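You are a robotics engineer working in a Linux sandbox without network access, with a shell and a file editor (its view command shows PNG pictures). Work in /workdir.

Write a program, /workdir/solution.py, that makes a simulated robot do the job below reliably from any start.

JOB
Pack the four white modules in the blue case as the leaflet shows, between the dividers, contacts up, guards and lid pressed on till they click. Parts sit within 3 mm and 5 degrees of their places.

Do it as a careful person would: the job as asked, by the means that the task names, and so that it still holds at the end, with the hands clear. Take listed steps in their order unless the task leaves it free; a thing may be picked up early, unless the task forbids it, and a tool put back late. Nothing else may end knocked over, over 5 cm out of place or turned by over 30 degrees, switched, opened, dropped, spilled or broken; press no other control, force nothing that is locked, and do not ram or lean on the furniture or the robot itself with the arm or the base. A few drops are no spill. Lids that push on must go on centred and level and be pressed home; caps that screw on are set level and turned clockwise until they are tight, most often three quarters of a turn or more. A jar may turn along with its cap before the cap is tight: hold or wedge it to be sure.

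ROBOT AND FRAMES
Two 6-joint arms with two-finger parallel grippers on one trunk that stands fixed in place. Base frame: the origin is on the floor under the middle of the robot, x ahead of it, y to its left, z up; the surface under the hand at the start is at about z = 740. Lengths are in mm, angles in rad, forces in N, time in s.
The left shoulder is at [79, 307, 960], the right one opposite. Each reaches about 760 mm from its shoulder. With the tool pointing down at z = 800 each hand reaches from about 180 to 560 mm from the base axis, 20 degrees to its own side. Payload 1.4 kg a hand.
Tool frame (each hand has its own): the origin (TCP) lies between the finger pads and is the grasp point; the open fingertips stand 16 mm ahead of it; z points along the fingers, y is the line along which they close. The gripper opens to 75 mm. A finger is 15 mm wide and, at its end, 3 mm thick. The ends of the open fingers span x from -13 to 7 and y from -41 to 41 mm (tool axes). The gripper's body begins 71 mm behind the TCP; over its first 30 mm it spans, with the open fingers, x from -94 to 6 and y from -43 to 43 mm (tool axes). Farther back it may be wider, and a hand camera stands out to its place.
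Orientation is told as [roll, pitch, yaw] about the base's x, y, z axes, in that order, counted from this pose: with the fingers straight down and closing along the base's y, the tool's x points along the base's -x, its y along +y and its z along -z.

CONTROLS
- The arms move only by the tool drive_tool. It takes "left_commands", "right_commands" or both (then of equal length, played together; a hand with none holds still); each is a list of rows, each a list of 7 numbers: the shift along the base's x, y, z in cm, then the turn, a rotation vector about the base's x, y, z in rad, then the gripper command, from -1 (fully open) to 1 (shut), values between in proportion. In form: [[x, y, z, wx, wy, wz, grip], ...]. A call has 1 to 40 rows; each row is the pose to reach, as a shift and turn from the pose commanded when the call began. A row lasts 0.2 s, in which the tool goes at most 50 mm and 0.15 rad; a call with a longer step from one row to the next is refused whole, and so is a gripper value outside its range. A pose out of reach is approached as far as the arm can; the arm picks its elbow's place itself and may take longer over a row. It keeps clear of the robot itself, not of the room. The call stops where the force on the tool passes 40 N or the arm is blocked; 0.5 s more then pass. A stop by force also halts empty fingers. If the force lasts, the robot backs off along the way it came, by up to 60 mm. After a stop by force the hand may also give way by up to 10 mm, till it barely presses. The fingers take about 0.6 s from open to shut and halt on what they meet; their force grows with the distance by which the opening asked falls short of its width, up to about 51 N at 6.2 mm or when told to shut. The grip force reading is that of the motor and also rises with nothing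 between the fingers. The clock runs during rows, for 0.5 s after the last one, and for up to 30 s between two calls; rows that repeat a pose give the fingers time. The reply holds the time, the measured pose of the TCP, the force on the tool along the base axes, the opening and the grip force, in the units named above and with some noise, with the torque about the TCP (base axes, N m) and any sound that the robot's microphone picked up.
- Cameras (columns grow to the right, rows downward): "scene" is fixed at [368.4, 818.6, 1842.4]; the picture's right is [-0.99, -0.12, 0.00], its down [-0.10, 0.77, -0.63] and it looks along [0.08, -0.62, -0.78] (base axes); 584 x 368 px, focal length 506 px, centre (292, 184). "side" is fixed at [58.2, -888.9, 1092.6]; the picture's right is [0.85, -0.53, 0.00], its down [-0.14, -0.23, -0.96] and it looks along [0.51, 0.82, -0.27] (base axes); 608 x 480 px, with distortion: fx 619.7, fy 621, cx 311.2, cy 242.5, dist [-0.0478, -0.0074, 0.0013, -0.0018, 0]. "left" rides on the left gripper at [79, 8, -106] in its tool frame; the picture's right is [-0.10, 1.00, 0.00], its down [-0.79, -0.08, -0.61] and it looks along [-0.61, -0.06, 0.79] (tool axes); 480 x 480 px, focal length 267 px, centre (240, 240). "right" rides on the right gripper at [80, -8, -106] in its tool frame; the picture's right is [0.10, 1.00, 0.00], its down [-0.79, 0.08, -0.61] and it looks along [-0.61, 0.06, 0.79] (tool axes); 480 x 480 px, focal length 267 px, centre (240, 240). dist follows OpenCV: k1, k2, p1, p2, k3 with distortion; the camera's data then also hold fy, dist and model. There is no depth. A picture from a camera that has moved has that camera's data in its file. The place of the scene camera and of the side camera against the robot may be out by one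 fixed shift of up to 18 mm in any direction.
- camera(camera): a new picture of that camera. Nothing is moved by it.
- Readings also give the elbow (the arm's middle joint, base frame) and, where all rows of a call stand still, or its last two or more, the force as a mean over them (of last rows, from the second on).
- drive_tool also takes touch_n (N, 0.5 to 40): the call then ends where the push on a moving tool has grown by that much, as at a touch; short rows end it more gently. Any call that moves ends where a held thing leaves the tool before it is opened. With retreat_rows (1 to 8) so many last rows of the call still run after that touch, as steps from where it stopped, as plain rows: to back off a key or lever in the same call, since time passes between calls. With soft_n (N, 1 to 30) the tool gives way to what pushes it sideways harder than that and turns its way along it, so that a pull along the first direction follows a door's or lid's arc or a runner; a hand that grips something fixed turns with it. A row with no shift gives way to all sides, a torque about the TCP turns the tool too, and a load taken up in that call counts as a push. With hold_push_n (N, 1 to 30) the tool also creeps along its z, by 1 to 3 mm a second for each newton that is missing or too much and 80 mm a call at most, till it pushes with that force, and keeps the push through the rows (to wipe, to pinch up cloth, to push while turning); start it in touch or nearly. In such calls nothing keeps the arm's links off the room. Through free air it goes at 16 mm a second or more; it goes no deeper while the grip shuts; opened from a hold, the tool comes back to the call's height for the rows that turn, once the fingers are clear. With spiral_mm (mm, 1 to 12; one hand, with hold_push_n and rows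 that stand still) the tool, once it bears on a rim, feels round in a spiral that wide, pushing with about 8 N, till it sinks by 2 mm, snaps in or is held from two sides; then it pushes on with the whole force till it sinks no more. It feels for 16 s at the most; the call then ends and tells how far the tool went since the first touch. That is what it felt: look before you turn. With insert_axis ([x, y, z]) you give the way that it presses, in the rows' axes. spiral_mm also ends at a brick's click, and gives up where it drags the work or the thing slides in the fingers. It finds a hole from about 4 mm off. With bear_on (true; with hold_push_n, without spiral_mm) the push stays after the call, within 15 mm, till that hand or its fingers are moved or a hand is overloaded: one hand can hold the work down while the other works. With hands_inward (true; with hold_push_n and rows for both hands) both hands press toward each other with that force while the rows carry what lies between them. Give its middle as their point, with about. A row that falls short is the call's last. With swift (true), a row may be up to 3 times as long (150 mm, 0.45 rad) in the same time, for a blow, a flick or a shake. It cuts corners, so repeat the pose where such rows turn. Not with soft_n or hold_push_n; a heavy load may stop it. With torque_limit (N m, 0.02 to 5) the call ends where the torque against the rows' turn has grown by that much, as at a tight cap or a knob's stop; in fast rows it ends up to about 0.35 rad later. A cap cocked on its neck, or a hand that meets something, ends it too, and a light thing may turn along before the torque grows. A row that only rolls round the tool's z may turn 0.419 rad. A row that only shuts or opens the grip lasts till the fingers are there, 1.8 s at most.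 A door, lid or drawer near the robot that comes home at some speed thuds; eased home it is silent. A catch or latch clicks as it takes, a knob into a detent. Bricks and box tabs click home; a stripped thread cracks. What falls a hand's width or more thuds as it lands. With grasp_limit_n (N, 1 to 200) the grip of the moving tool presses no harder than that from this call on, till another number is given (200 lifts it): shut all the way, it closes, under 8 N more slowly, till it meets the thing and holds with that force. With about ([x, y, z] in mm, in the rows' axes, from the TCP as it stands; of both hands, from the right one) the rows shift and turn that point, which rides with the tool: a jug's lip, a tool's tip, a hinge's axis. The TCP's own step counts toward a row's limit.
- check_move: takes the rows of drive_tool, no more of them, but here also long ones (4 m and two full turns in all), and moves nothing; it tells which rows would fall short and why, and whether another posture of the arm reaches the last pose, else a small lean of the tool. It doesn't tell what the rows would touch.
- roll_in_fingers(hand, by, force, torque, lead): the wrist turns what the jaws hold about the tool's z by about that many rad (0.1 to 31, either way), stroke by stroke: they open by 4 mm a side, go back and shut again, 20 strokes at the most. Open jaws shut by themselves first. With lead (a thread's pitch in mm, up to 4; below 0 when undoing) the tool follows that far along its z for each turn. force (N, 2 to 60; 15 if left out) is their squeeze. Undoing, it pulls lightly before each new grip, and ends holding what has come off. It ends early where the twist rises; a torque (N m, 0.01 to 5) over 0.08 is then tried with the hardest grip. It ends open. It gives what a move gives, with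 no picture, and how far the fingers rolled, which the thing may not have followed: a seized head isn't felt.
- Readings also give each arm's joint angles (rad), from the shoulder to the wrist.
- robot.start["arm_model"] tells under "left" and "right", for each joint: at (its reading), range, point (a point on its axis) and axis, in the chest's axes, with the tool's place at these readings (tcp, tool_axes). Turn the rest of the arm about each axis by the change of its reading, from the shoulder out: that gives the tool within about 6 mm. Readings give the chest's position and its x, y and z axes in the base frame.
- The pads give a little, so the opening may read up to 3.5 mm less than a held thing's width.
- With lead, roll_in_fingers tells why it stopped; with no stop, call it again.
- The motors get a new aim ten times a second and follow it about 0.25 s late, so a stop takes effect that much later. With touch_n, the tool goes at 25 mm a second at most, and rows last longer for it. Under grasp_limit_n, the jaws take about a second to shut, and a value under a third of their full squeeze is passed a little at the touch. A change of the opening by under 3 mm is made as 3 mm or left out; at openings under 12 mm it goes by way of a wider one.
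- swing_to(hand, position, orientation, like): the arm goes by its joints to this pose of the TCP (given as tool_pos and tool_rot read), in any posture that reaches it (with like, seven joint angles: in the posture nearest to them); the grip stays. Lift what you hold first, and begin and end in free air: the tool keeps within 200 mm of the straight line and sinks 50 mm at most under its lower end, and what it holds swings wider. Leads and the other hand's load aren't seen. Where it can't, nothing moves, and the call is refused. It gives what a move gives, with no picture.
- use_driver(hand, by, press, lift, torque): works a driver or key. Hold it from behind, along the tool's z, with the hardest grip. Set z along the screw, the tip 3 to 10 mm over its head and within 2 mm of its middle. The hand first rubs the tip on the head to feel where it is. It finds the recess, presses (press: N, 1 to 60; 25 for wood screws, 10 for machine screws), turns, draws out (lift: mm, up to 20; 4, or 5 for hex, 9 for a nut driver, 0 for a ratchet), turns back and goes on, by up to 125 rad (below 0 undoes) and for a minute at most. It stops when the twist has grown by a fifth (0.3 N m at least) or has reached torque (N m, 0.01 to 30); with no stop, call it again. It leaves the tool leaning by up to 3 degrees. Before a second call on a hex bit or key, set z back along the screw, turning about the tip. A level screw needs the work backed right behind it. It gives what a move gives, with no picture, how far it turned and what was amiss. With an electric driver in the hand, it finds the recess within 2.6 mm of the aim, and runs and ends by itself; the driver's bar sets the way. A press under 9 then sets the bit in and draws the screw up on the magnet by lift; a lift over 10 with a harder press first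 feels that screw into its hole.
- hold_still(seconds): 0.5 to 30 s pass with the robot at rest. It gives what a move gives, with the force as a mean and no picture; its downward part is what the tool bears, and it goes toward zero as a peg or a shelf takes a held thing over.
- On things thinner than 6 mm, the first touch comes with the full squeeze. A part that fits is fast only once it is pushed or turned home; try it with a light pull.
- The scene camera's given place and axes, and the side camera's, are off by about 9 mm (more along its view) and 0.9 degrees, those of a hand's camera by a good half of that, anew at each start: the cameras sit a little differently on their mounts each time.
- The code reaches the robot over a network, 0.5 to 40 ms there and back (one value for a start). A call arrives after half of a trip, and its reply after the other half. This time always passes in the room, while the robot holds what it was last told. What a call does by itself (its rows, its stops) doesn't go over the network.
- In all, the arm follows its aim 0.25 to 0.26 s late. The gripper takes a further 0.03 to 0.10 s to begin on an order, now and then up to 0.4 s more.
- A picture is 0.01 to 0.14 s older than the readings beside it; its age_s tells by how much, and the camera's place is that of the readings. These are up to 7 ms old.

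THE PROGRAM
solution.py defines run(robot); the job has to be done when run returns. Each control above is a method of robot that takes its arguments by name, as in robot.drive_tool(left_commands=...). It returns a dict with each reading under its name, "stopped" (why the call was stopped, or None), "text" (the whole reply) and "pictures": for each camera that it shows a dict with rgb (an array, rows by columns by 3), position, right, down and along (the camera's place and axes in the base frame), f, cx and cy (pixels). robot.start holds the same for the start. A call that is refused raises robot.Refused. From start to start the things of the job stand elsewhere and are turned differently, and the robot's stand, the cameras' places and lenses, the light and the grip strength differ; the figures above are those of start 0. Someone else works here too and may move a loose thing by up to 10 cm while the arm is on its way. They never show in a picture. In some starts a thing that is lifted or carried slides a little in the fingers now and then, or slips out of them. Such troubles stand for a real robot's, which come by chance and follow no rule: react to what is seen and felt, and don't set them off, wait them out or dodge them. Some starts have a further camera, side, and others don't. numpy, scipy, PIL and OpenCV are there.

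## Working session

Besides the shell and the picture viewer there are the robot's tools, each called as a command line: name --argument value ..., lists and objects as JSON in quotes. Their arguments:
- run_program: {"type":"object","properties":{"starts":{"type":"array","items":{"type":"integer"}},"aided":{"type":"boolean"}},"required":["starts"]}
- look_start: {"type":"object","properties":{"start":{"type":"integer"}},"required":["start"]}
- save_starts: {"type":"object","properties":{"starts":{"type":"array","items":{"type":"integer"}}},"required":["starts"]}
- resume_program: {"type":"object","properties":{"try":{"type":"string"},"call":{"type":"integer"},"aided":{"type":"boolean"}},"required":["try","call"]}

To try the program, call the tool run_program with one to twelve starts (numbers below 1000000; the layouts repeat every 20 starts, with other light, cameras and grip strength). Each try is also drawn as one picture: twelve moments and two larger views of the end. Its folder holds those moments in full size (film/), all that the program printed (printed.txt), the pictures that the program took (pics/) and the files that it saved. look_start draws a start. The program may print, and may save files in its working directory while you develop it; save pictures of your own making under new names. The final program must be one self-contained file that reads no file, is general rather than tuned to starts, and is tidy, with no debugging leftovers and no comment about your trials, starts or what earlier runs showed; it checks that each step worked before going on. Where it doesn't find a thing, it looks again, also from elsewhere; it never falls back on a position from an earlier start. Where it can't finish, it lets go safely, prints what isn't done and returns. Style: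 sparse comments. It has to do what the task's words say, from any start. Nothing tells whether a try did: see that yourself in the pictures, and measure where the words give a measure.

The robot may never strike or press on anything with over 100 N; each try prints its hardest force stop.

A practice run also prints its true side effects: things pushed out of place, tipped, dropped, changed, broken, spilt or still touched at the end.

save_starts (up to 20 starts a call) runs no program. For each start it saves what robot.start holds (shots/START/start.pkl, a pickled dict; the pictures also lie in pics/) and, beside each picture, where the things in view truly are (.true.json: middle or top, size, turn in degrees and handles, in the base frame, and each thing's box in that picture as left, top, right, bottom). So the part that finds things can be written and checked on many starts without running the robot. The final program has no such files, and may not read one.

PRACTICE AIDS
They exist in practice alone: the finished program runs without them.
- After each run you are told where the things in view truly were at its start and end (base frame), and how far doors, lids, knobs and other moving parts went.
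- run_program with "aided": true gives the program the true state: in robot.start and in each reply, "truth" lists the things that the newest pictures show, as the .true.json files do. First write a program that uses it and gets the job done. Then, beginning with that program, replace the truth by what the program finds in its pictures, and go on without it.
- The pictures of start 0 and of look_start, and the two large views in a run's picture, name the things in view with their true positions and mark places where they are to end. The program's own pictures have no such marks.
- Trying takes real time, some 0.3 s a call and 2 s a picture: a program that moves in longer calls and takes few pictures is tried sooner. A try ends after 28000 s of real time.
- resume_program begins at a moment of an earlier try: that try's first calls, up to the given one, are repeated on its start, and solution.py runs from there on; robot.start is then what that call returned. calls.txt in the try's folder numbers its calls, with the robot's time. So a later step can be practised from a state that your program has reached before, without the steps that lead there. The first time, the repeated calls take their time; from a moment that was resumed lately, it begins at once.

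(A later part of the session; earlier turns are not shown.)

run_program --starts '[214,185,205,216,228,220,218,192,225,200]'

```text
start 214: the program ran to its end; ended at 92 s after 58 calls; force stops 0; side effects: wp long1 is still touched; picture: runs/037_start214/film.png
truly, at the start (base frame, mm): transit case middle [560.0, -101.0, 764.0], turned -86.0 degrees; long divider middle [595.0, 180.0, 771.0], turned -90.0 degrees; long divider middle [640.0, 180.0, 771.0], turned -90.0 degrees; cross divider middle [550.0, 180.0, 771.0], turned -90.0 degrees; white module middle [383.0, -234.0, 772.0], turned 0.0 degrees; white module middle [478.0, -304.0, 772.0], turned -23.0 degrees; white module middle [381.0, -419.0, 772.0], turned 3.0 degrees; white module middle [410.0, -506.0, 772.0], turned 2.0 degrees; contact guard middle [400.0, -11.0, 746.0], turned 9.0 degrees; contact guard middle [543.0, 65.0, 746.0], turned 4.0 degrees; contact guard middle [379.0, 114.0, 746.0], turned -26.0 degrees; contact guard middle [426.0, 238.0, 746.0], turned -176.0 degrees; case lid middle [633.0, -367.0, 773.0], turned -107.0 degrees
truly, at the end (base frame, mm): transit case middle [560.0, -101.0, 764.0], turned -86.0 degrees; long divider middle [595.0, 180.0, 771.0], turned -90.0 degrees; long divider middle [661.0, 176.0, 818.0], turned -90.0 degrees; cross divider middle [550.0, 180.0, 771.0], turned -90.0 degrees; white module middle [383.0, -234.0, 772.0], turned 0.0 degrees; white module middle [478.0, -304.0, 772.0], turned -23.0 degrees; white module middle [381.0, -419.0, 772.0], turned 3.0 degrees; white module middle [410.0, -506.0, 772.0], turned 2.0 degrees; contact guard middle [400.0, -11.0, 746.0], turned 9.0 degrees; contact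 guard middle [543.0, 65.0, 746.0], turned 4.0 degrees; contact guard middle [379.0, 114.0, 746.0], turned -26.0 degrees; contact guard middle [426.0, 238.0, 746.0], turned -176.0 degrees; case lid middle [633.0, -367.0, 773.0], turned -107.0 degrees; leaflet middle [856.0, -66.0, 873.0], turned -85.0 degrees
ok True 58

start 185: the program ran to its end; ended at 135 s after 90 calls; force stops 0; side effects: wp long1 is still touched; picture: runs/037_start185/film.png
truly, at the start (base frame, mm): transit case middle [573.0, -143.0, 764.0], turned 50.0 degrees; long divider middle [595.0, 130.0, 771.0], turned -90.0 degrees; long divider middle [640.0, 130.0, 771.0], turned -90.0 degrees; cross divider middle [550.0, 130.0, 771.0], turned -90.0 degrees; white module middle [392.0, -251.0, 772.0], turned 9.0 degrees; white module middle [441.0, -363.0, 772.0], turned -22.0 degrees; white module middle [465.0, -458.0, 772.0], turned 17.0 degrees; white module middle [494.0, -569.0, 772.0], turned 11.0 degrees; contact guard middle [361.0, -108.0, 746.0], turned -1.0 degrees; contact guard middle [536.0, 31.0, 746.0], turned -8.0 degrees; contact guard middle [363.0, 141.0, 746.0], turned 21.0 degrees; contact guard middle [445.0, 167.0, 746.0], turned -46.0 degrees; case lid middle [604.0, -395.0, 773.0], turned -91.0 degrees
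truly, at the end (base frame, mm): transit case middle [573.0, -143.0, 764.0], turned 50.0 degrees; long divider middle [595.0, 130.0, 771.0], turned -90.0 degrees; long divider middle [641.0, 117.0, 813.0], turned -91.0 degrees; cross divider middle [550.0, 130.0, 771.0], turned -90.0 degrees; white module middle [392.0, -251.0, 772.0], turned 9.0 degrees; white module middle [441.0, -363.0, 772.0], turned -22.0 degrees; white module middle [465.0, -458.0, 772.0], turned 17.0 degrees; white module middle [494.0, -569.0, 772.0], turned 11.0 degrees; contact guard middle [361.0, -108.0, 746.0], turned -1.0 degrees; contact guard middle [536.0, 31.0, 746.0], turned -8.0 degrees; contact guard middle [363.0, 141.0, 746.0], turned 21.0 degrees; contact guard middle [445.0, 167.0, 746.0], turned -46.0 degrees; case lid middle [604.0, -395.0, 773.0], turned -91.0 degrees; leaflet middle [888.0, -152.0, 873.0], turned -72.0 degrees
ok True 90

start 205: the program ran to its end; ended at 111 s after 73 calls; force stops 0; side effects: wp long1 is still touched; picture: runs/037_start205/film.png
truly, at the start (base frame, mm): transit case middle [573.0, -143.0, 764.0], turned 50.0 degrees; long divider middle [595.0, 130.0, 771.0], turned -90.0 degrees; long divider middle [640.0, 130.0, 771.0], turned -90.0 degrees; cross divider middle [550.0, 130.0, 771.0], turned -90.0 degrees; white module middle [392.0, -251.0, 772.0], turned 9.0 degrees; white module middle [441.0, -363.0, 772.0], turned -22.0 degrees; white module middle [465.0, -458.0, 772.0], turned 17.0 degrees; white module middle [494.0, -569.0, 772.0], turned 11.0 degrees; contact guard middle [361.0, -108.0, 746.0], turned -1.0 degrees; contact guard middle [536.0, 31.0, 746.0], turned -8.0 degrees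; contact guard middle [363.0, 141.0, 746.0], turned 21.0 degrees; contact guard middle [445.0, 167.0, 746.0], turned -46.0 degrees; case lid middle [604.0, -395.0, 773.0], turned -91.0 degrees
truly, at the end (base frame, mm): transit case middle [573.0, -143.0, 764.0], turned 50.0 degrees; long divider middle [595.0, 130.0, 771.0], turned -90.0 degrees; long divider middle [640.0, 114.0, 819.0], turned -91.0 degrees; cross divider middle [550.0, 130.0, 771.0], turned -90.0 degrees; white module middle [392.0, -251.0, 772.0], turned 9.0 degrees; white module middle [441.0, -363.0, 772.0], turned -22.0 degrees; white module middle [465.0, -458.0, 772.0], turned 17.0 degrees; white module middle [494.0, -569.0, 772.0], turned 11.0 degrees; contact guard middle [361.0, -108.0, 746.0], turned -1.0 degrees; contact guard middle [536.0, 31.0, 746.0], turned -8.0 degrees; contact guard middle [363.0, 141.0, 746.0], turned 21.0 degrees; contact guard middle [445.0, 167.0, 746.0], turned -46.0 degrees; case lid middle [604.0, -395.0, 773.0], turned -91.0 degrees; leaflet middle [888.0, -152.0, 873.0], turned -72.0 degrees
ok True 73

start 216: the program ran to its end; ended at 126 s after 83 calls; force stops 0; side effects: wp long1 is still touched; picture: runs/037_start216/film.png
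truly, at the start (base frame, mm): transit case middle [532.0, -99.0, 764.0], turned -90.0 degrees; long divider middle [595.0, 180.0, 771.0], turned -90.0 degrees; long divider middle [640.0, 180.0, 771.0], turned -90.0 degrees; cross divider middle [550.0, 180.0, 771.0], turned -90.0 degrees; white module middle [543.0, -248.0, 772.0], turned 3.0 degrees; white module middle [429.0, -293.0, 772.0], turned -8.0 degrees; white module middle [460.0, -396.0, 772.0], turned -6.0 degrees; white module middle [429.0, -485.0, 772.0], turned 124.0 degrees; contact guard middle [387.0, -2.0, 746.0], turned -29.0 degrees; contact guard middle [356.0, 134.0, 746.0], turned -38.0 degrees; contact guard middle [347.0, 209.0, 746.0], turned -2.0 degrees; contact guard middle [461.0, 195.0, 746.0], turned 35.0 degrees; case lid middle [700.0, -373.0, 773.0], turned -94.0 degrees
truly, at the end (base frame, mm): transit case middle [532.0, -99.0, 764.0], turned -90.0 degrees; long divider middle [595.0, 180.0, 771.0], turned -90.0 degrees; long divider middle [641.0, 168.0, 815.0], turned -91.0 degrees; cross divider middle [550.0, 180.0, 771.0], turned -90.0 degrees; white module middle [543.0, -248.0, 772.0], turned 3.0 degrees; white module middle [429.0, -293.0, 772.0], turned -8.0 degrees; white module middle [460.0, -396.0, 772.0], turned -6.0 degrees; white module middle [429.0, -485.0, 772.0], turned 124.0 degrees; contact guard middle [387.0, -2.0, 746.0], turned -29.0 degrees; contact guard middle [356.0, 134.0, 746.0], turned -38.0 degrees; contact guard middle [347.0, 209.0, 746.0], turned -2.0 degrees; contact guard middle [461.0, 195.0, 746.0], turned 35.0 degrees; case lid middle [700.0, -373.0, 773.0], turned -94.0 degrees; leaflet middle [819.0, 34.0, 873.0], turned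 -90.0 degrees
ok True 83

start 228: the program ran to its end; ended at 143 s after 90 calls; force stops 0; side effects: wp long1 is still touched; picture: runs/037_start228/film.png
truly, at the start (base frame, mm): transit case middle [571.0, -112.0, 764.0], turned -103.0 degrees; long divider middle [595.0, 180.0, 771.0], turned -90.0 degrees; long divider middle [640.0, 180.0, 771.0], turned -90.0 degrees; cross divider middle [550.0, 180.0, 771.0], turned -90.0 degrees; white module middle [404.0, -256.0, 772.0], turned -22.0 degrees; white module middle [405.0, -341.0, 772.0], turned -8.0 degrees; white module middle [445.0, -398.0, 772.0], turned 3.0 degrees; white module middle [414.0, -462.0, 772.0], turned -11.0 degrees; contact guard middle [437.0, -49.0, 746.0], turned 19.0 degrees; contact guard middle [380.0, 107.0, 746.0], turned -16.0 degrees; contact guard middle [429.0, 185.0, 746.0], turned -171.0 degrees; contact guard middle [464.0, 284.0, 746.0], turned 28.0 degrees; case lid middle [612.0, -375.0, 773.0], turned -89.0 degrees
truly, at the end (base frame, mm): transit case middle [571.0, -112.0, 764.0], turned -103.0 degrees; long divider middle [595.0, 180.0, 771.0], turned -90.0 degrees; long divider middle [646.0, 177.0, 816.0], turned -90.0 degrees; cross divider middle [550.0, 180.0, 771.0], turned -90.0 degrees; white module middle [404.0, -256.0, 772.0], turned -22.0 degrees; white module middle [405.0, -341.0, 772.0], turned -8.0 degrees; white module middle [445.0, -398.0, 772.0], turned 3.0 degrees; white module middle [414.0, -462.0, 772.0], turned -11.0 degrees; contact guard middle [437.0, -49.0, 746.0], turned 19.0 degrees; contact guard middle [380.0, 107.0, 746.0], turned -16.0 degrees; contact guard middle [429.0, 185.0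, 746.0], turned -171.0 degrees; contact guard middle [464.0, 284.0, 746.0], turned 28.0 degrees; case lid middle [612.0, -375.0, 773.0], turned -89.0 degrees; leaflet middle [816.0, -69.0, 873.0], turned -94.0 degrees
ok True 90

start 220: the program ran to its end; ended at 97 s after 61 calls; force stops 0; side effects: wp long1 is still touched; picture: runs/037_start220/film.png
truly, at the start (base frame, mm): transit case middle [572.0, -127.0, 764.0], turned -23.0 degrees; long divider middle [595.0, 180.0, 771.0], turned -90.0 degrees; long divider middle [640.0, 180.0, 771.0], turned -90.0 degrees; cross divider middle [550.0, 180.0, 771.0], turned -90.0 degrees; white module middle [418.0, -283.0, 772.0], turned 10.0 degrees; white module middle [461.0, -351.0, 772.0], turned -2.0 degrees; white module middle [453.0, -411.0, 772.0], turned -12.0 degrees; white module middle [453.0, -525.0, 772.0], turned 14.0 degrees; contact guard middle [510.0, 27.0, 746.0], turned 35.0 degrees; contact guard middle [407.0, 44.0, 746.0], turned 127.0 degrees; contact guard middle [370.0, 199.0, 746.0], turned -29.0 degrees; contact guard middle [401.0, 320.0, 746.0], turned 12.0 degrees; case lid middle [612.0, -422.0, 773.0], turned -97.0 degrees
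truly, at the end (base frame, mm): transit case middle [572.0, -127.0, 764.0], turned -23.0 degrees; long divider middle [595.0, 180.0, 771.0], turned -90.0 degrees; long divider middle [645.0, 171.0, 814.0], turned -90.0 degrees; cross divider middle [550.0, 180.0, 771.0], turned -90.0 degrees; white module middle [418.0, -283.0, 772.0], turned 10.0 degrees; white module middle [461.0, -351.0, 772.0], turned -2.0 degrees; white module middle [453.0, -411.0, 772.0], turned -12.0 degrees; white module middle [453.0, -525.0, 772.0], turned 14.0 degrees; contact guard middle [510.0, 27.0, 746.0], turned 35.0 degrees; contact guard middle [407.0, 44.0, 746.0], turned 127.0 degrees; contact guard middle [370.0, 199.0, 746.0], turned -29.0 degrees; contact guard middle [401.0, 320.0, 746.0], turned 12.0 degrees; case lid middle [612.0, -422.0, 773.0], turned -97.0 degrees; leaflet middle [866.0, -159.0, 873.0], turned -102.0 degrees
ok True 61

start 218: the program ran to its end; ended at 139 s after 90 calls; force stops 0; side effects: wp long1 is still touched; picture: runs/037_start218/film.png
truly, at the start (base frame, mm): transit case middle [581.0, -82.0, 764.0], turned -161.0 degrees; long divider middle [595.0, 180.0, 771.0], turned -90.0 degrees; long divider middle [640.0, 180.0, 771.0], turned -90.0 degrees; cross divider middle [550.0, 180.0, 771.0], turned -90.0 degrees; white module middle [387.0, -217.0, 772.0], turned -2.0 degrees; white module middle [385.0, -335.0, 772.0], turned -35.0 degrees; white module middle [433.0, -415.0, 772.0], turned -7.0 degrees; white module middle [393.0, -494.0, 772.0], turned -24.0 degrees; contact guard middle [399.0, -44.0, 746.0], turned -34.0 degrees; contact guard middle [381.0, 33.0, 746.0], turned 26.0 degrees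; contact guard middle [387.0, 149.0, 746.0], turned -4.0 degrees; contact guard middle [462.0, 285.0, 746.0], turned 168.0 degrees; case lid middle [624.0, -341.0, 773.0], turned -97.0 degrees
truly, at the end (base frame, mm): transit case middle [581.0, -82.0, 764.0], turned -161.0 degrees; long divider middle [595.0, 180.0, 771.0], turned -90.0 degrees; long divider middle [648.0, 165.0, 824.0], turned -91.0 degrees; cross divider middle [550.0, 180.0, 771.0], turned -90.0 degrees; white module middle [387.0, -217.0, 772.0], turned -2.0 degrees; white module middle [385.0, -335.0, 772.0], turned -35.0 degrees; white module middle [433.0, -415.0, 772.0], turned -7.0 degrees; white module middle [393.0, -494.0, 772.0], turned -24.0 degrees; contact guard middle [399.0, -44.0, 746.0], turned -34.0 degrees; contact guard middle [381.0, 33.0, 746.0], turned 26.0 degrees; contact guard middle [387.0, 149.0, 746.0], turned -4.0 degrees; contact guard middle [462.0, 285.0, 746.0], turned 168.0 degrees; case lid middle [624.0, -341.0, 773.0], turned -97.0 degrees; leaflet middle [883.0, -89.0, 873.0], turned -72.0 degrees
ok True 90

start 192: the program ran to its end; ended at 136 s after 88 calls; force stops 0; side effects: wp long1 is still touched; picture: runs/037_start192/film.png
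truly, at the start (base frame, mm): transit case middle [572.0, -113.0, 764.0], turned -42.0 degrees; long divider middle [595.0, 180.0, 771.0], turned -90.0 degrees; long divider middle [640.0, 180.0, 771.0], turned -90.0 degrees; cross divider middle [550.0, 180.0, 771.0], turned -90.0 degrees; white module middle [368.0, -207.0, 772.0], turned -10.0 degrees; white module middle [415.0, -344.0, 772.0], turned 11.0 degrees; white module middle [419.0, -414.0, 772.0], turned -8.0 degrees; white module middle [462.0, -504.0, 772.0], turned 78.0 degrees; contact guard middle [406.0, 50.0, 746.0], turned -16.0 degrees; contact guard middle [359.0, 117.0, 746.0], turned -5.0 degrees; contact guard middle [404.0, 188.0, 746.0], turned 0.0 degrees; contact guard middle [529.0, 293.0, 746.0], turned 6.0 degrees; case lid middle [603.0, -395.0, 773.0], turned -92.0 degrees
truly, at the end (base frame, mm): transit case middle [572.0, -113.0, 764.0], turned -42.0 degrees; long divider middle [595.0, 180.0, 771.0], turned -90.0 degrees; long divider middle [643.0, 175.0, 817.0], turned -91.0 degrees; cross divider middle [550.0, 180.0, 771.0], turned -90.0 degrees; white module middle [368.0, -207.0, 772.0], turned -10.0 degrees; white module middle [415.0, -344.0, 772.0], turned 11.0 degrees; white module middle [419.0, -414.0, 772.0], turned -8.0 degrees; white module middle [462.0, -504.0, 772.0], turned 78.0 degrees; contact guard middle [406.0, 50.0, 746.0], turned -16.0 degrees; contact guard middle [359.0, 117.0, 746.0], turned -5.0 degrees; contact guard middle [404.0, 188.0, 746.0], turned 0.0 degrees; contact guard middle [529.0, 293.0, 746.0], turned 6.0 degrees; case lid middle [603.0, -395.0, 773.0], turned -92.0 degrees; leaflet middle [816.0, -194.0, 873.0], turned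 -93.0 degrees
ok True 88

start 225: the program ran to its end; ended at 126 s after 85 calls; force stops 0; side effects: wp long1 is still touched; picture: runs/037_start225/film.png
truly, at the start (base frame, mm): transit case middle [573.0, -143.0, 764.0], turned 50.0 degrees; long divider middle [595.0, 130.0, 771.0], turned -90.0 degrees; long divider middle [640.0, 130.0, 771.0], turned -90.0 degrees; cross divider middle [550.0, 130.0, 771.0], turned -90.0 degrees; white module middle [392.0, -251.0, 772.0], turned 9.0 degrees; white module middle [441.0, -363.0, 772.0], turned -22.0 degrees; white module middle [465.0, -458.0, 772.0], turned 17.0 degrees; white module middle [494.0, -569.0, 772.0], turned 11.0 degrees; contact guard middle [361.0, -108.0, 746.0], turned -1.0 degrees; contact guard middle [536.0, 31.0, 746.0], turned -8.0 degrees; contact guard middle [363.0, 141.0, 746.0], turned 21.0 degrees; contact guard middle [445.0, 167.0, 746.0], turned -46.0 degrees; case lid middle [604.0, -395.0, 773.0], turned -91.0 degrees
truly, at the end (base frame, mm): transit case middle [573.0, -143.0, 764.0], turned 50.0 degrees; long divider middle [595.0, 130.0, 771.0], turned -90.0 degrees; long divider middle [644.0, 109.0, 821.0], turned -91.0 degrees; cross divider middle [550.0, 130.0, 771.0], turned -90.0 degrees; white module middle [392.0, -251.0, 772.0], turned 9.0 degrees; white module middle [441.0, -363.0, 772.0], turned -22.0 degrees; white module middle [465.0, -458.0, 772.0], turned 17.0 degrees; white module middle [494.0, -569.0, 772.0], turned 11.0 degrees; contact guard middle [361.0, -108.0, 746.0], turned -1.0 degrees; contact guard middle [536.0, 31.0, 746.0], turned -8.0 degrees; contact guard middle [363.0, 141.0, 746.0],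 turned 21.0 degrees; contact guard middle [445.0, 167.0, 746.0], turned -46.0 degrees; case lid middle [604.0, -395.0, 773.0], turned -91.0 degrees; leaflet middle [888.0, -152.0, 873.0], turned -72.0 degrees
ok True 85

start 200: the program ran to its end; ended at 120 s after 77 calls; force stops 0; side effects: wp long1 is still touched; picture: runs/037_start200/film.png
truly, at the start (base frame, mm): transit case middle [572.0, -127.0, 764.0], turned -23.0 degrees; long divider middle [595.0, 180.0, 771.0], turned -90.0 degrees; long divider middle [640.0, 180.0, 771.0], turned -90.0 degrees; cross divider middle [550.0, 180.0, 771.0], turned -90.0 degrees; white module middle [418.0, -283.0, 772.0], turned 10.0 degrees; white module middle [461.0, -351.0, 772.0], turned -2.0 degrees; white module middle [453.0, -411.0, 772.0], turned -12.0 degrees; white module middle [453.0, -525.0, 772.0], turned 14.0 degrees; contact guard middle [510.0, 27.0, 746.0], turned 35.0 degrees; contact guard middle [407.0, 44.0, 746.0], turned 127.0 degrees; contact guard middle [370.0, 199.0, 746.0], turned -29.0 degrees; contact guard middle [401.0, 320.0, 746.0], turned 12.0 degrees; case lid middle [612.0, -422.0, 773.0], turned -97.0 degrees
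truly, at the end (base frame, mm): transit case middle [572.0, -127.0, 764.0], turned -23.0 degrees; long divider middle [595.0, 180.0, 771.0], turned -90.0 degrees; long divider middle [641.0, 170.0, 817.0], turned -91.0 degrees; cross divider middle [550.0, 180.0, 771.0], turned -90.0 degrees; white module middle [418.0, -283.0, 772.0], turned 10.0 degrees; white module middle [461.0, -351.0, 772.0], turned -2.0 degrees; white module middle [453.0, -411.0, 772.0], turned -12.0 degrees; white module middle [453.0, -525.0, 772.0], turned 14.0 degrees; contact guard middle [510.0, 27.0, 746.0], turned 35.0 degrees; contact guard middle [407.0, 44.0, 746.0], turned 127.0 degrees; contact guard middle [370.0, 199.0, 746.0], turned -29.0 degrees; contact guard middle [401.0, 320.0, 746.0], turned 12.0 degrees; case lid middle [612.0, -422.0, 773.0], turned -97.0 degrees; leaflet middle [866.0, -159.0, 873.0], turned -102.0 degrees
ok True 77
```

```bash
cd /workdir && ls && cat dev/build.py && wc -l src/*.py && ls runs | tail -5
```

```text
dev
pics
runs
shots
solution.py
src
start0
view
import sys,glob
parts=[open(f).read().strip('\n') for f in sorted(glob.glob('/workdir/src/*.py'))]
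if len(sys.argv)>1: parts+=[open(f'/workdir/dev/{n}').read() for n in sys.argv[1].split(',')]
else: parts=['\n'.join(l for l in p.split('\n') if not l.strip().startswith('note(')) for p in parts]
open('/workdir/solution.py','w').write('\n\n\n'.join(parts).rstrip('\n')+'\n')
   75 src/a_math.py
   98 src/b_shapes.py
  259 src/c_vision.py
  178 src/d_arm.py
  148 src/e_filter.py
  242 src/f_hand.py
  139 src/g_world.py
  149 src/h_plans.py
  473 src/i_job.py
 1761 total
037_start216
037_start218
037_start220
037_start225
037_start228
```

```bash
cd /workdir && grep -h tug runs/037_*/notes.txt | head -40; cat dev/tugs.py
```

```text
40 tug 0 3.00 0.94 5.10
41 tug 0.25 3.00 0.24 5.10
42 tug 0.50 3.00 -0.00 5.10
43 tug 0.75 3.00 0.14 5.10
44 tug 1.00 3.00 -0.01 5.10
45 tug 1.25 3.00 -0.20 5.10
46 tug 1.50 3.00 0.27 5.10
47 tug 1.75 3.00 0.03 5.10
48 tug 2.00 3.00 0.29 5.10
49 tug 2.25 3.00 -0.01 5.10
50 tug 2.50 3.00 0.10 5.10
51 tug 2.75 3.00 0.06 5.10
52 tug 3.00 3.00 0.00 5.10
53 tug 0 3.75 -0.05 5.10
54 tug 0.25 3.75 0.05 5.10
55 tug 0.50 3.75 0.16 5.10
56 tug 0.75 3.75 -0.08 5.10
57 tug 1.00 3.75 0.12 5.10
58 tug 1.25 3.75 -0.11 5.10
59 tug 1.50 3.75 0.08 5.10
60 tug 1.75 3.75 0.00 5.10
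61 tug 2.00 3.75 0.70 5.10
62 tug 2.25 3.75 0.06 4.80
63 tug 2.50 3.75 0.19 4.80
64 tug 2.75 3.75 -0.02 4.80
65 tug 3.00 3.75 0.30 4.80
66 tug 0 4.50 0.22 4.80
67 tug 0.25 4.50 0.01 4.80
68 tug 0.50 4.50 -0.00 4.80
69 tug 0.75 4.50 0.05 4.80
70 tug 1.00 4.50 0.03 4.80
71 tug 1.25 4.50 0.05 4.80
72 tug 1.50 4.50 0.11 4.80
73 tug 1.75 4.50 0.42 4.80
74 tug 2.00 4.50 0.68 4.80
75 tug 2.25 4.50 0.29 4.80
76 tug 2.50 4.50 0.59 4.80
77 tug 2.75 4.50 1.00 4.50
78 tug 2.50 4.50 2.85 4.50
79 tug 1.79 4.50 4.47 4.20
exec(open('/workdir/dev/lib.py').read());exec(open('/workdir/dev/old.py').read())
for run in sorted(r.split('/')[-1] for a in sys.argv[1:] for r in glob.glob(f'/workdir/runs/{a}*')):
    N=[l.split() for l in open(f'/workdir/runs/{run}/notes.txt')];starts=[]
    for i,l in enumerate(N):
        if l[1:3]==['PACK','long']:
            p=[m for m in N[i:] if m[1]=='pick']
            if p: starts.append(int(p[0][0]))
    if len(starts)<2: continue
    f=open(f'/workdir/runs/{run}/log.pkl','rb');st=pickle.load(f);L=[pickle.load(f) for _ in range(starts[1]+45)]
    for s in starts[:2]:
        side=list(L[s-1][1])[0].split('_')[0];e0=L[s-1][2];p0=np.array(e0[side+'_tool_pos']);ax=Rotation.from_euler('xyz',e0[side+'_tool_rot']).as_matrix()@DOWN
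        tip=lambda e:np.array(e[side+'_tool_pos'])+16*(Rotation.from_euler('xyz',e[side+'_tool_rot']).as_matrix()@DOWN)[:,2]
        tilt=abs(ax[2,1])
        if tilt<0.2: continue
        out='';last=tip(e0);z0=last[2]
        for n,k,e in L[s:s+45]:
            rows=k.get(side+'_commands')
            if rows is None or len(rows)>4: break
            d=tip(e)-last;last=tip(e)
            if len(rows)==4: out+=' .' if abs(d[2])<1.2 and abs(d[0])<1.5 else ' %.0f/%.0f'%(d[2],d[0])
            elif len(rows)==2 and not out.endswith('G'): out+=' G'
            if e[side+'_gripper_width']<1: out+=' LOST';break
        print(run[:3],run[9:],'t%.2f w%.1f'%(tilt,e0[side+'_gripper_width']),out)
```

```bash
cd /workdir && for r in runs/037_*; do echo $r $(grep -c tug $r/notes.txt) $(grep tug $r/notes.txt | awk '{printf "%s ", ($5>1.5? $5"("$4")":"")}'); done; cat src/i_job.py
```

```text
runs/037_start185 41 2.85(4.50) 4.47(4.50) 3.24(4.50)
runs/037_start192 32 1.75(3.75) 5.82(3.75) 2.35(3.75) 9.72(3.75)
runs/037_start200 22 3.30(3.00) 2.05(3.00)
runs/037_start205 15 2.28(3.00) 2.13(3.00) 1.87(3.00) 2.37(3.00) 1.75(3.00) 1.62(3.00)
runs/037_start214 10 6.62(3.00) 13.79(3.00)
runs/037_start216 32 4.70(4.50) 3.05(4.50) 2.16(4.50) 3.46(4.50)
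runs/037_start218 29 2.65(3.75) 1.94(3.75) 1.69(3.75) 7.19(3.75)
runs/037_start220 10 1.64(3.00) 4.62(3.00) 4.19(3.00) 4.51(3.00)
runs/037_start225 24 2.32(3.75) 2.26(3.75) 2.97(3.75) 2.65(3.75) 2.90(3.75) 3.11(3.75)
runs/037_start228 28 1.62(3.00) 1.89(3.00) 2.20(3.00) 2.88(3.00) 7.61(3.00)
LOOKOUTS = [((270, 170, 970), 0, 0.05), ((350, 170, 1030), 0, 0.4), ((340, 500, 1030), 0.2, 0.4),
            ((260, 500, 970), 0.15, 0.05)]
SHIFTS = (0, 0, 0), (40, 50, -30), (20, -50, 20), (70, 0, -60)
PLATES, CLICKING = (LONG, CROSS), (GUARD, LID)
# Offsets along and across a part, tried in turn where it does not find its opening.
PROBES = np.array([(0, 0), (0, 0), (0, 1), (0, -1), (1, 0), (-1, 0),
                   (0, 2), (0, -2), (1, 1), (-1, -1), (1, -1), (-1, 1)])


class Handling(World):
    """Finding, taking and moving things on the bench."""

    def look_out(self, hand, lookout, shift):
        position, yaw, lean = lookout
        side = np.sign(hand.linkage.base[1])
        hand.go(tool_pose(np.add(position, shift) * (1, side, 1), side * yaw, lean))
        view = self.snap(hand)
        self.find_ends(view)
        return view

    def calibrate(self):
        for hand in self.hands:
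            hand.anchor()
        for hand in self.hands:
            views = [View(self.robot.start['pictures'][hand.side], np.eye(4))]
            for shift in SHIFTS:
                views += [self.look_out(hand, lookout, shift) for lookout in LOOKOUTS[::-1]]
                if self.find_fingers(hand, views[-5:]):
                    break
            else:
                raise Mishap(f'the {hand.side} camera does not show its fingers')

    def missing(self):
        return [thing for thing in self.things if thing.parent is None and not (thing.known and thing.sightings > 1)]

    def survey(self):
        """Looks round, from other places each time, till everything has been seen twice."""
        def detour(option):
            hand, ((x, y, _), _, lean) = option
            middle = (x + 50 + 300 * lean, y * np.sign(hand.linkage.base[1]))
            return min(norm(thing.pose[:2, 3] - middle) for thing in self.missing()) + 300 * bool(hand.held)

        for shift in SHIFTS:
            options = list(itertools.product(self.hands, LOOKOUTS))
            while options and self.missing():
                hand, lookout = options.pop(options.index(min(options, key=detour)))
                view = self.look_out(hand, lookout, shift)
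                self.study(view)
                if lookout is LOOKOUTS[0] and self.front is None:
                    self.find_front(view)
        if self.missing():
            raise Lost(f'a {self.missing()[0].shape.name} cannot be found')

    def look(self, hands, roots):
        """Verdicts on these things and what they hold. On things on the bench, the last hand has the last word."""
        verdicts = {}
        for view in [self.snap(hand) for hand in hands][::-1]:
            for thing, verdict in self.measure(view, roots).items():
                if verdicts.get(thing) is None or verdict and thing.parent:
                    verdicts[thing] = verdict
        return verdicts

    def landmarks(self, thing):
        others = [other for other in self.known([thing.root]) if other.parent is None]
        return [thing.root, *sorted(others, key=lambda other: norm(other.pose[:3, 3] - thing.pose[:3, 3]))[:2]]

    def hover(self, hand, thing, grasp, height):
        """Goes over a grasp and checks that the thing is still there."""
        hand.make_room([hand.reach(thing.pose @ grasp)])
        hand.go(thing.pose @ grasp, height)
        if not self.look([hand], self.landmarks(thing))[thing.root]:
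            thing.root.known = False
            thing.failures.append((hand, grasp[:3, :3]))
            hand.rise(70)
            self.study(self.snap(hand), [thing.root.shape])
            raise Mishap(f'the {thing.shape.name} is not where it was')

    def pick(self, plan):
        hand, thing, hold = plan.hand, plan.thing, HOLDS[plan.thing.shape]
        hand.grip = grip_for(plan.opening)
        for height in (35, 14):
            self.hover(hand, thing, plan.grasp, hold.depth + height)
        aim, source, rest = thing.pose @ plan.grasp, thing.parent, thing.local
        hand.go(hand.on_arc(aim, 3))
        hand.align(aim, TIP, 0.8)
        hand.sink(apply(aim, TIP)[2], TIP)
        if source is self.rack:
            hand.pinch(apply(aim, TIP)[2])
        else:
            hand.relax()
            hand.close(hold.force)
        note('pick error', untwist(inv(aim) @ hand.pose), hand.q[2])
        offset = untwist(inv(hand.pose) @ thing.pose @ plan.grip) * (1, 0, 1, 0, 1, 0)
        thing.put(hand, twist(offset) @ inv(plan.grip), SLID)
        hand.held, hand.clicks, thing.plan = thing, 0, plan
        if source is self.rack and not hand.draw_out(hold.force) or not hand.holds():
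            note('width', hand.width)
            thing.failures.append((hand, plan.grasp[:3, :3]))
            self.release(hand, source, rest, SEATED if source else 2 * SHIFTED)
            raise Mishap(f'the {thing.shape.name} did not come with the fingers')

    def release(self, hand, parent, local, spread):
        thing, hand.held = hand.held, None
        thing.put(parent, local, spread)
        hand.relax()
        hand.open_to(thing.plan.width + 16)
        hand.rise(HOLDS[thing.shape].depth + 25)

    def release_on_bench(self, hand):
        t = hand.held.pose
        self.release(hand, None, flat_pose(*t[:2, 3], yaw_of(t)), 2 * SHIFTED)

    def put_down(self, hand, goal):
        thing = hand.held
        hand.go(goal @ inv(thing.local), 20)
        self.look([hand], self.landmarks(thing))
        hand.go(goal @ inv(thing.local), 4)
        hand.sink(TABLE - 3, thing.local[:3, 3], force=2)
        self.release_on_bench(hand)
        self.look([hand], self.landmarks(thing))

    def set_aside(self, thing, route=None):
        plan = plan_carry(self, [thing], free_spots(self, thing, route), ANYHOW)
        if plan is None:
            raise Mishap(f'there is no way to set a {thing.shape.name} aside')
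        note('ASIDE', thing, plan.hand.side, thing.pose[:2, 3], plan.goal[:2, 3], turn_vector(plan.grasp[:3, :3] @ DOWN))
        self.pick(plan)
        self.put_down(plan.hand, plan.goal)

    def drag(self, plan):
        hand, route = plan.hand, plan.goal
        start = inv(flat_pose(*route[0])) @ hand.pose
        path = [hand.solve(flat_pose(*place) @ start) for place in route[1:]]
        path = [q for q in path if q is not None]
        hand.make_room(path)
        hand.follow(path, free=False)

    def fetch_case(self, slack=0):
        """Slides the case to where both arms reach it, its long side toward the robot."""
        case, nearest = self.case, max(self.front + 66, 345)
        goals = [(x, y, np.pi / 2 + yaw,
                  max(x - nearest, 20 * (nearest - x)) / 100 + (y * (x - 300) / 3500) ** 2 + abs(yaw))
                 for x in nearest + np.array([-16, -8, 0, 20]) if x > self.front + 60
                 for y in (-45, -25, -5, 15, 35) for yaw in (0, -0.15, 0.15)]
        tips = [((x, y, 39), 0) for x in (0, 35, -35, 70, -70) for y in (51.9, -51.9)]
        tips += [((x, y, 39), np.pi / 2) for y in (0, 33, -33) for x in (101.7, -101.7)]
        width, modules = 3, [thing for thing in self.family(case) if thing.shape is MODULE]
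        if len(modules) == 4:
            # No room is left for a finger inside the walls.
            width, tips = 33, [((*module.local[:2, 3], 57), 0) for module in modules]
        grips = [grip_pose(tip, yaw - half, lean)
                 for lean in (0, 0.2, -0.2, 0.4) for tip, yaw in tips for half in (0, np.pi)]
        for _ in range(12):
            x, y = case.pose[:2, 3]
            if (max(nearest - 26, self.front + 50) - slack < x < nearest + 35 + slack and abs(y + 5) < 55 + slack
                    and abs(wrap(yaw_of(case.pose) - np.pi / 2, np.pi)) < 0.25 + slack / 100):
                return
            plan, blockers = plan_slide(self, case, goals, grips, width)
            if plan is None:
                return
            note('SLIDE', plan.hand.side, plan.goal[[0, 7, -1]], blockers)
            if blockers:
                self.set_aside(blockers[0], plan.goal)
                continue
            self.pick(plan)
            self.drag(plan)
            self.release_on_bench(plan.hand)
            plan.hand.rise(50)
            self.study(self.snap(plan.hand), [CASE])
            self.survey()
        raise Mishap('the case cannot be brought within reach')

    def fetch_lid(self):
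        """Draws the lid closer by its handle."""
        lid, far = self.lid, np.sign(self.lid.pose[0, 1])
        way = lid.pose[:2, 1] * far
        places = [lid.pose[:2, 3] - pull * way + (0, y) for pull in np.arange(30, 260, 15) for y in (0, -25, 25)]
        goals = [(*place, yaw_of(lid.pose), abs(self.remoteness(place) - 440) / 50) for place in places]
        grips = [grip_pose((0, far * (22 + 18 * np.tan(lean)), 46), far * np.pi / 2, lean)
                 for lean in (0.3, 0.45, 0.6, 0.7, 0.8, 0.9, 1.0)]
        plan, _ = plan_slide(self, lid, goals, grips, 12)
        if plan is None:
            raise Mishap('there is no way to bring the lid within reach')
        hand = plan.hand
        note('RAKE', plan.goal[[0, 7, -1]], turn_vector(plan.grasp[:3, :3] @ DOWN))
        hand.grip = grip_for(plan.opening)
        self.hover(hand, lid, plan.grasp, 40)
        aim = lid.pose @ plan.grasp
        hand.go(aim, 4)
        hand.sink(apply(aim, TIP)[2], TIP)
        self.drag(plan)
        hand.go(pose(np.r_[12 * way, 6]) @ hand.pose, free=False)
        hand.rise(60)
        lid.put(None, pose(np.r_[12 * way, 0]) @ flat_pose(*plan.goal[-1]), 3 * SHIFTED)
        self.study(self.snap(hand), [LID])
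        self.survey()


class Fitting:
    """A held part and its seat; lead is an allowance along the part for what it will drift."""

    def __init__(self, hand, parent, local):
        self.hand, self.thing, self.parent, self.local, self.lead = hand, hand.held, parent, local, 0.0

    @property
    def seat(self):
        return self.parent.pose @ self.local

    @property
    def foot(self):
        return self.thing.local[:3, 3]

    def aim(self, height, x=0.0, y=0.0):
        return self.seat @ pose((self.lead + x, y, height)) @ inv(self.thing.local)

    def error(self):
        return untwist(inv(self.seat) @ self.thing.pose)

    def height(self):
        return apply(inv(self.seat) @ self.thing.pose, self.thing.shape.box[::2])[:, 2].max()

    def clicked(self):
        return self.thing.shape in CLICKING and self.hand.clicks > 0


class Job(Handling):
    """The packing itself."""

    def __init__(self, robot):
        super().__init__(robot)
        self.packed = []

    def post_watcher(self, hand, tools):
        """Brings the other hand's camera to where it sees the case beside the working hand."""
        watcher, target = hand.other, apply(self.case.pose, (0, 0, 55))
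        balls = np.vstack([hand.balls(q) for q in [hand.q, *map(hand.solve, tools)] if q is not None])
        x, y, z = apply(inv(watcher.camera.pose), target)
        if gap(watcher.balls(watcher.q), balls) >= hand.berth and abs(y / z + 0.38) < 0.12 and abs(x / z) < 0.25:
            return
        for _ in range(2):
            q = plan_watch(watcher, target, balls)
            note('watch', q)
            if q is not None:
                return watcher.travel(q)
            watcher.follow(watcher.route(watcher.home))

    def inspect(self, hand, jolt=0.2):
        """Both cameras measure the held thing against the case."""
        thing = hand.held
        thing.loosen(jolt * SLID)
        self.case.loosen(0.5 * jolt * SHIFTED)
        verdicts = self.look([hand, hand.other], [self.case, thing])
        if not verdicts[self.case]:
            self.case.known = False
            raise Mishap('the case is not where it was')
        if not verdicts[thing] or not hand.holds():
            raise Mishap(f'the {thing.shape.name} is not seen in the fingers')

    def enter(self, fitting, entry, free):
        """Lines the part up just over an opening and lowers it in."""
        hand, thing = fitting.hand, fitting.thing

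        def aim():
            x, y = 0.85 * PROBES[thing.misses % len(PROBES)]
            if thing.shape is LID and free:
                guards = [guard for guard in self.family(self.case) if guard.shape is GUARD]
                sides = np.vstack([apply(inv(fitting.seat) @ guard.pose, GUARD.box) for guard in guards])[:, 1]
                y += (sides.min() + sides.max()) / 2
            return fitting.aim(entry, x, y)

        for _ in range(6):
            hand.go(hand.on_arc(aim(), 6), free=free)
            hand.align(aim(), fitting.foot, 1.0, clear=3)
            for _ in range(3):
                self.inspect(hand)
                before = thing.pose
                note('near', fitting.error() * MILLI)
                hand.align(aim(), fitting.foot, 0.5, clear=2)
                if norm(thing.pose[:2, 3] - before[:2, 3]) < 1.5:
                    break
            hand.sink(fitting.seat[2, 3] + entry + 2.5, fitting.foot)
            hand.align(aim(), fitting.foot, 0.5, clear=0)
            note('aligned', fitting.error() * MILLI, untwist(inv(fitting.seat) @ aim() @ thing.local)[:2])
            hand.sink(fitting.seat[2, 3] + entry - 6, fitting.foot, force=3 + min(thing.misses, 3))
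            self.inspect(hand, 1)
            note('in', fitting.height() < entry - 2, fitting.error() * MILLI)
            thing.misses += 1
            if fitting.height() < entry - 2:
                thing.misses = 0
                return
        raise Mishap(f'the {thing.shape.name} does not go in')

    def press(self, fitting):
        """Pushes harder and harder till the part is home."""
        hand, shape = fitting.hand, fitting.thing.shape
        for force in (5, 10, 15, 20, 24, 28) if shape in CLICKING else (5, 10, 15):
            if force > 20:
                hand.close(max(HOLDS[shape].force, 40))
            hand.push(force, apply(fitting.thing.local, (0, 0, shape.height)))
            note('push', force, fitting.error() * MILLI)
            if hand.clicks if shape in CLICKING else fitting.height() < 1:
                return True
        hand.relax()
        self.inspect(hand, 2)
        note('pressed', fitting.error() * MILLI)
        return shape not in CLICKING and fitting.error()[2] < 9

    def insert(self, fitting):
        hand, shape = fitting.hand, fitting.thing.shape
        entries = HOLDS[shape].entries
        hand.go(fitting.aim(entries[0]), 22)
        self.post_watcher(hand, [fitting.aim(0)])
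        self.inspect(hand, 1)
        note('hover', fitting.error() * MILLI)
        if shape is GUARD:
            # Nothing guides a guard along its module, and it drifts on the shoulder's arc.
            fitting.lead = apply(inv(fitting.seat) @ hand.on_arc(fitting.aim(0), 3), fitting.foot)[0]
        for _ in range(3):
            for entry in entries:
                self.enter(fitting, entry, free=entry == entries[0])
            lead, fitting.lead = fitting.lead, 0
            hand.feed(fitting.aim(0), 0, fitting.foot, [(0, 0, -force) for force in (0, 3, 6, 10)])
            note('down', lead, fitting.error() * MILLI)
            offset = fitting.error()[0] * (shape is GUARD)
            if fitting.clicked() or abs(offset) < 1.9 and self.press(fitting):
                return
            fitting.lead = lead - 0.6 * offset
            hand.relax()
            hand.rise(entries[0] + 5)
        raise Mishap(f'the {shape.name} does not go home')

    def find_seated(self, fitting):
        """Looks for a part that has left the fingers: in its seat, or caught at an opening over it."""
        hand, thing = fitting.hand, fitting.thing
        heights = (0,) if fitting.clicked() else (0, *HOLDS[thing.shape].entries)

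        def support(height):
            thing.put(fitting.parent, above(fitting.local, height), SEATED)
            self.case.loosen(SHIFTED)
            fits = []
            for view in views:
                self.measure(view, [self.case])
                fits.append(thing.fit)
            note('seated', share(fits), fitting.error() * MILLI)
            return share(fits)

        for _ in range(3):
            views = [self.snap(each) for each in (hand, hand.other)][::-1]
            if support(0) > 0.8 or support(max(heights, key=support)) > 0.55:
                return
            hand.rise(20)
        self.lose(thing)
        raise Mishap(f'the {thing.shape.name} does not sit in its place')

    def seat(self, fitting):
        hand, thing = fitting.hand, fitting.thing
        try:
            if not fitting.clicked():
                self.insert(fitting)
        except Mishap:
            # A part that slips out right over its seat may well have dropped into it.
            if hand.holds() or norm(fitting.error()[:2]) > 12:
                raise
            note('SLIPPED', fitting.error() * MILLI)
        note('pushed', hand.clicks, fitting.error() * MILLI)
        self.release(hand, fitting.parent, fitting.local, SEATED)
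        if hand.adrift:
            hand.anchor()
        self.find_seated(fitting)
        if not fitting.clicked() and (thing.shape in CLICKING or fitting.error()[2] > 3):
            raise Mishap(f'the {thing.shape.name} is not home')

    def take(self, shape, parent, places):
        """Picks up a part of this shape with a hand that can bring it to its seat."""
        for thing in self.family(self.case)[1:]:
            if thing not in self.packed:
                return self.pick(thing.plan._replace(grasp=thing.plan.grip))
        things = [thing for thing in self.known() if thing.shape is shape and thing.parent in (None, self.rack)]
        if shape is LONG:
            things = [max(things, key=lambda thing: thing.pose[0, 3])]
        for _ in range(4):
            plan = plan_carry(self, things, [parent.pose @ place for place in places], HOLDS[shape].slants)
            if plan:
                note('PACK', shape.name, plan.hand.side, plan.thing.pose[:3, 3], turn_vector(plan.grasp[:3, :3] @ DOWN))
                return self.pick(plan)
            self.fetch_case(slack=12)
            if shape is LID:
                self.fetch_lid()
            elif shape not in PLATES:
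                self.set_aside(things[0])
        raise Mishap(f'no hand can take a {shape.name} to its place')

    def pack(self, shape, parent, place):
        places = [place @ half for half in HALVES]
        self.fetch_case(slack=30)
        if not any(hand.held for hand in self.hands):
            self.take(shape, parent, places)
        hand = self.left if self.left.held else self.right
        thing = hand.held
        ways = [(hand.solve(parent.pose @ local @ inv(thing.local)), local) for local in places]
        ways = [(abs(q[5]), local) for q, local in ways if q is not None]
        if not ways:
            self.fetch_case()
            raise Mishap(f'the {shape.name} cannot be brought to its place')
        self.seat(Fitting(hand, parent, min(ways, key=lambda way: way[0])[1]))
        self.packed.append(thing)

    def regain(self, failures):
        """Frees the arms after a mishap and finds what has gone astray."""
        for hand in sorted(self.hands, key=lambda hand: hand.adrift):
            if hand.held and not hand.holds():
                note('DROPPED', hand.held, hand.held.pose[:3, 3])
                self.lose(hand.held)
                hand.held = None
            elif hand.held is self.case:
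                self.release_on_bench(hand)
            if hand.held and hand.held.shape in CLICKING and hand.clicks:
                continue
            if hand.adrift:
                if hand.lowest(hand.q) < SAFE:
                    hand.rise(25)
                hand.anchor()
            if failures in (3, 6) and hand.held and hand.held.shape not in PLATES:
                self.let_go(hand)
            elif failures > 1:
                hand.travel(hand.home)
        self.survey()

    def attempt(self, step, *details):
        for failures in range(10):
            try:
                self.regain(failures)
                return step(*details)
            except Mishap as mishap:
                note('MISHAP', mishap)
                if failures == 9 or isinstance(mishap, Lost):
                    raise

    def let_go(self, hand):
        """Sets down what a hand still holds, and clears it away."""
        if hand.held is self.case or hand.held and hand.clicks:
            self.release_on_bench(hand)
        elif hand.held:
            spots = [spot for spot in free_spots(self, hand.held) if approach(hand, spot @ inv(hand.held.local), 20)]
            if spots:
                self.put_down(hand, spots[0])
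            else:
                hand.sink(TABLE, hand.held.local[:3, 3])
                self.release_on_bench(hand)
        hand.travel(hand.home)

    def work(self):
        stages = [(LONG, pose((0, y, 4.5))) for y in (14.4, -14.4)] + [(CROSS, flat_pose(0, 0, np.pi / 2, 4.5))]
        stages += [(MODULE, pose((x, y, 3))) for x in (49.5, -49.5) for y in (33.2, -33.2)]
        stages += [(GUARD, pose((0, 0, 52.7)))] * 4 + [(LID, pose((0, 0, 37)))]
        try:
            self.calibrate()
            self.attempt(self.fetch_case)
            for shape, place in stages:
                # Each guard goes on the module that was packed four steps before it.
                self.attempt(self.pack, shape, self.packed[-4] if shape is GUARD else self.case, place)
        except Mishap as mishap:
            left = collections.Counter(shape.name for shape, _ in stages[len(self.packed):])
            print(f'Stopped: {mishap}. Not packed:', ', '.join(f'{count} x {name}' for name, count in left.items()))
        else:
            print('The case is packed and its lid has clicked.')
        for hand in sorted(self.hands, key=lambda hand: bool(hand.held)) * 2:
            with contextlib.suppress(Mishap):
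                self.let_go(hand)


def run(robot):
    Job(robot).work()
```

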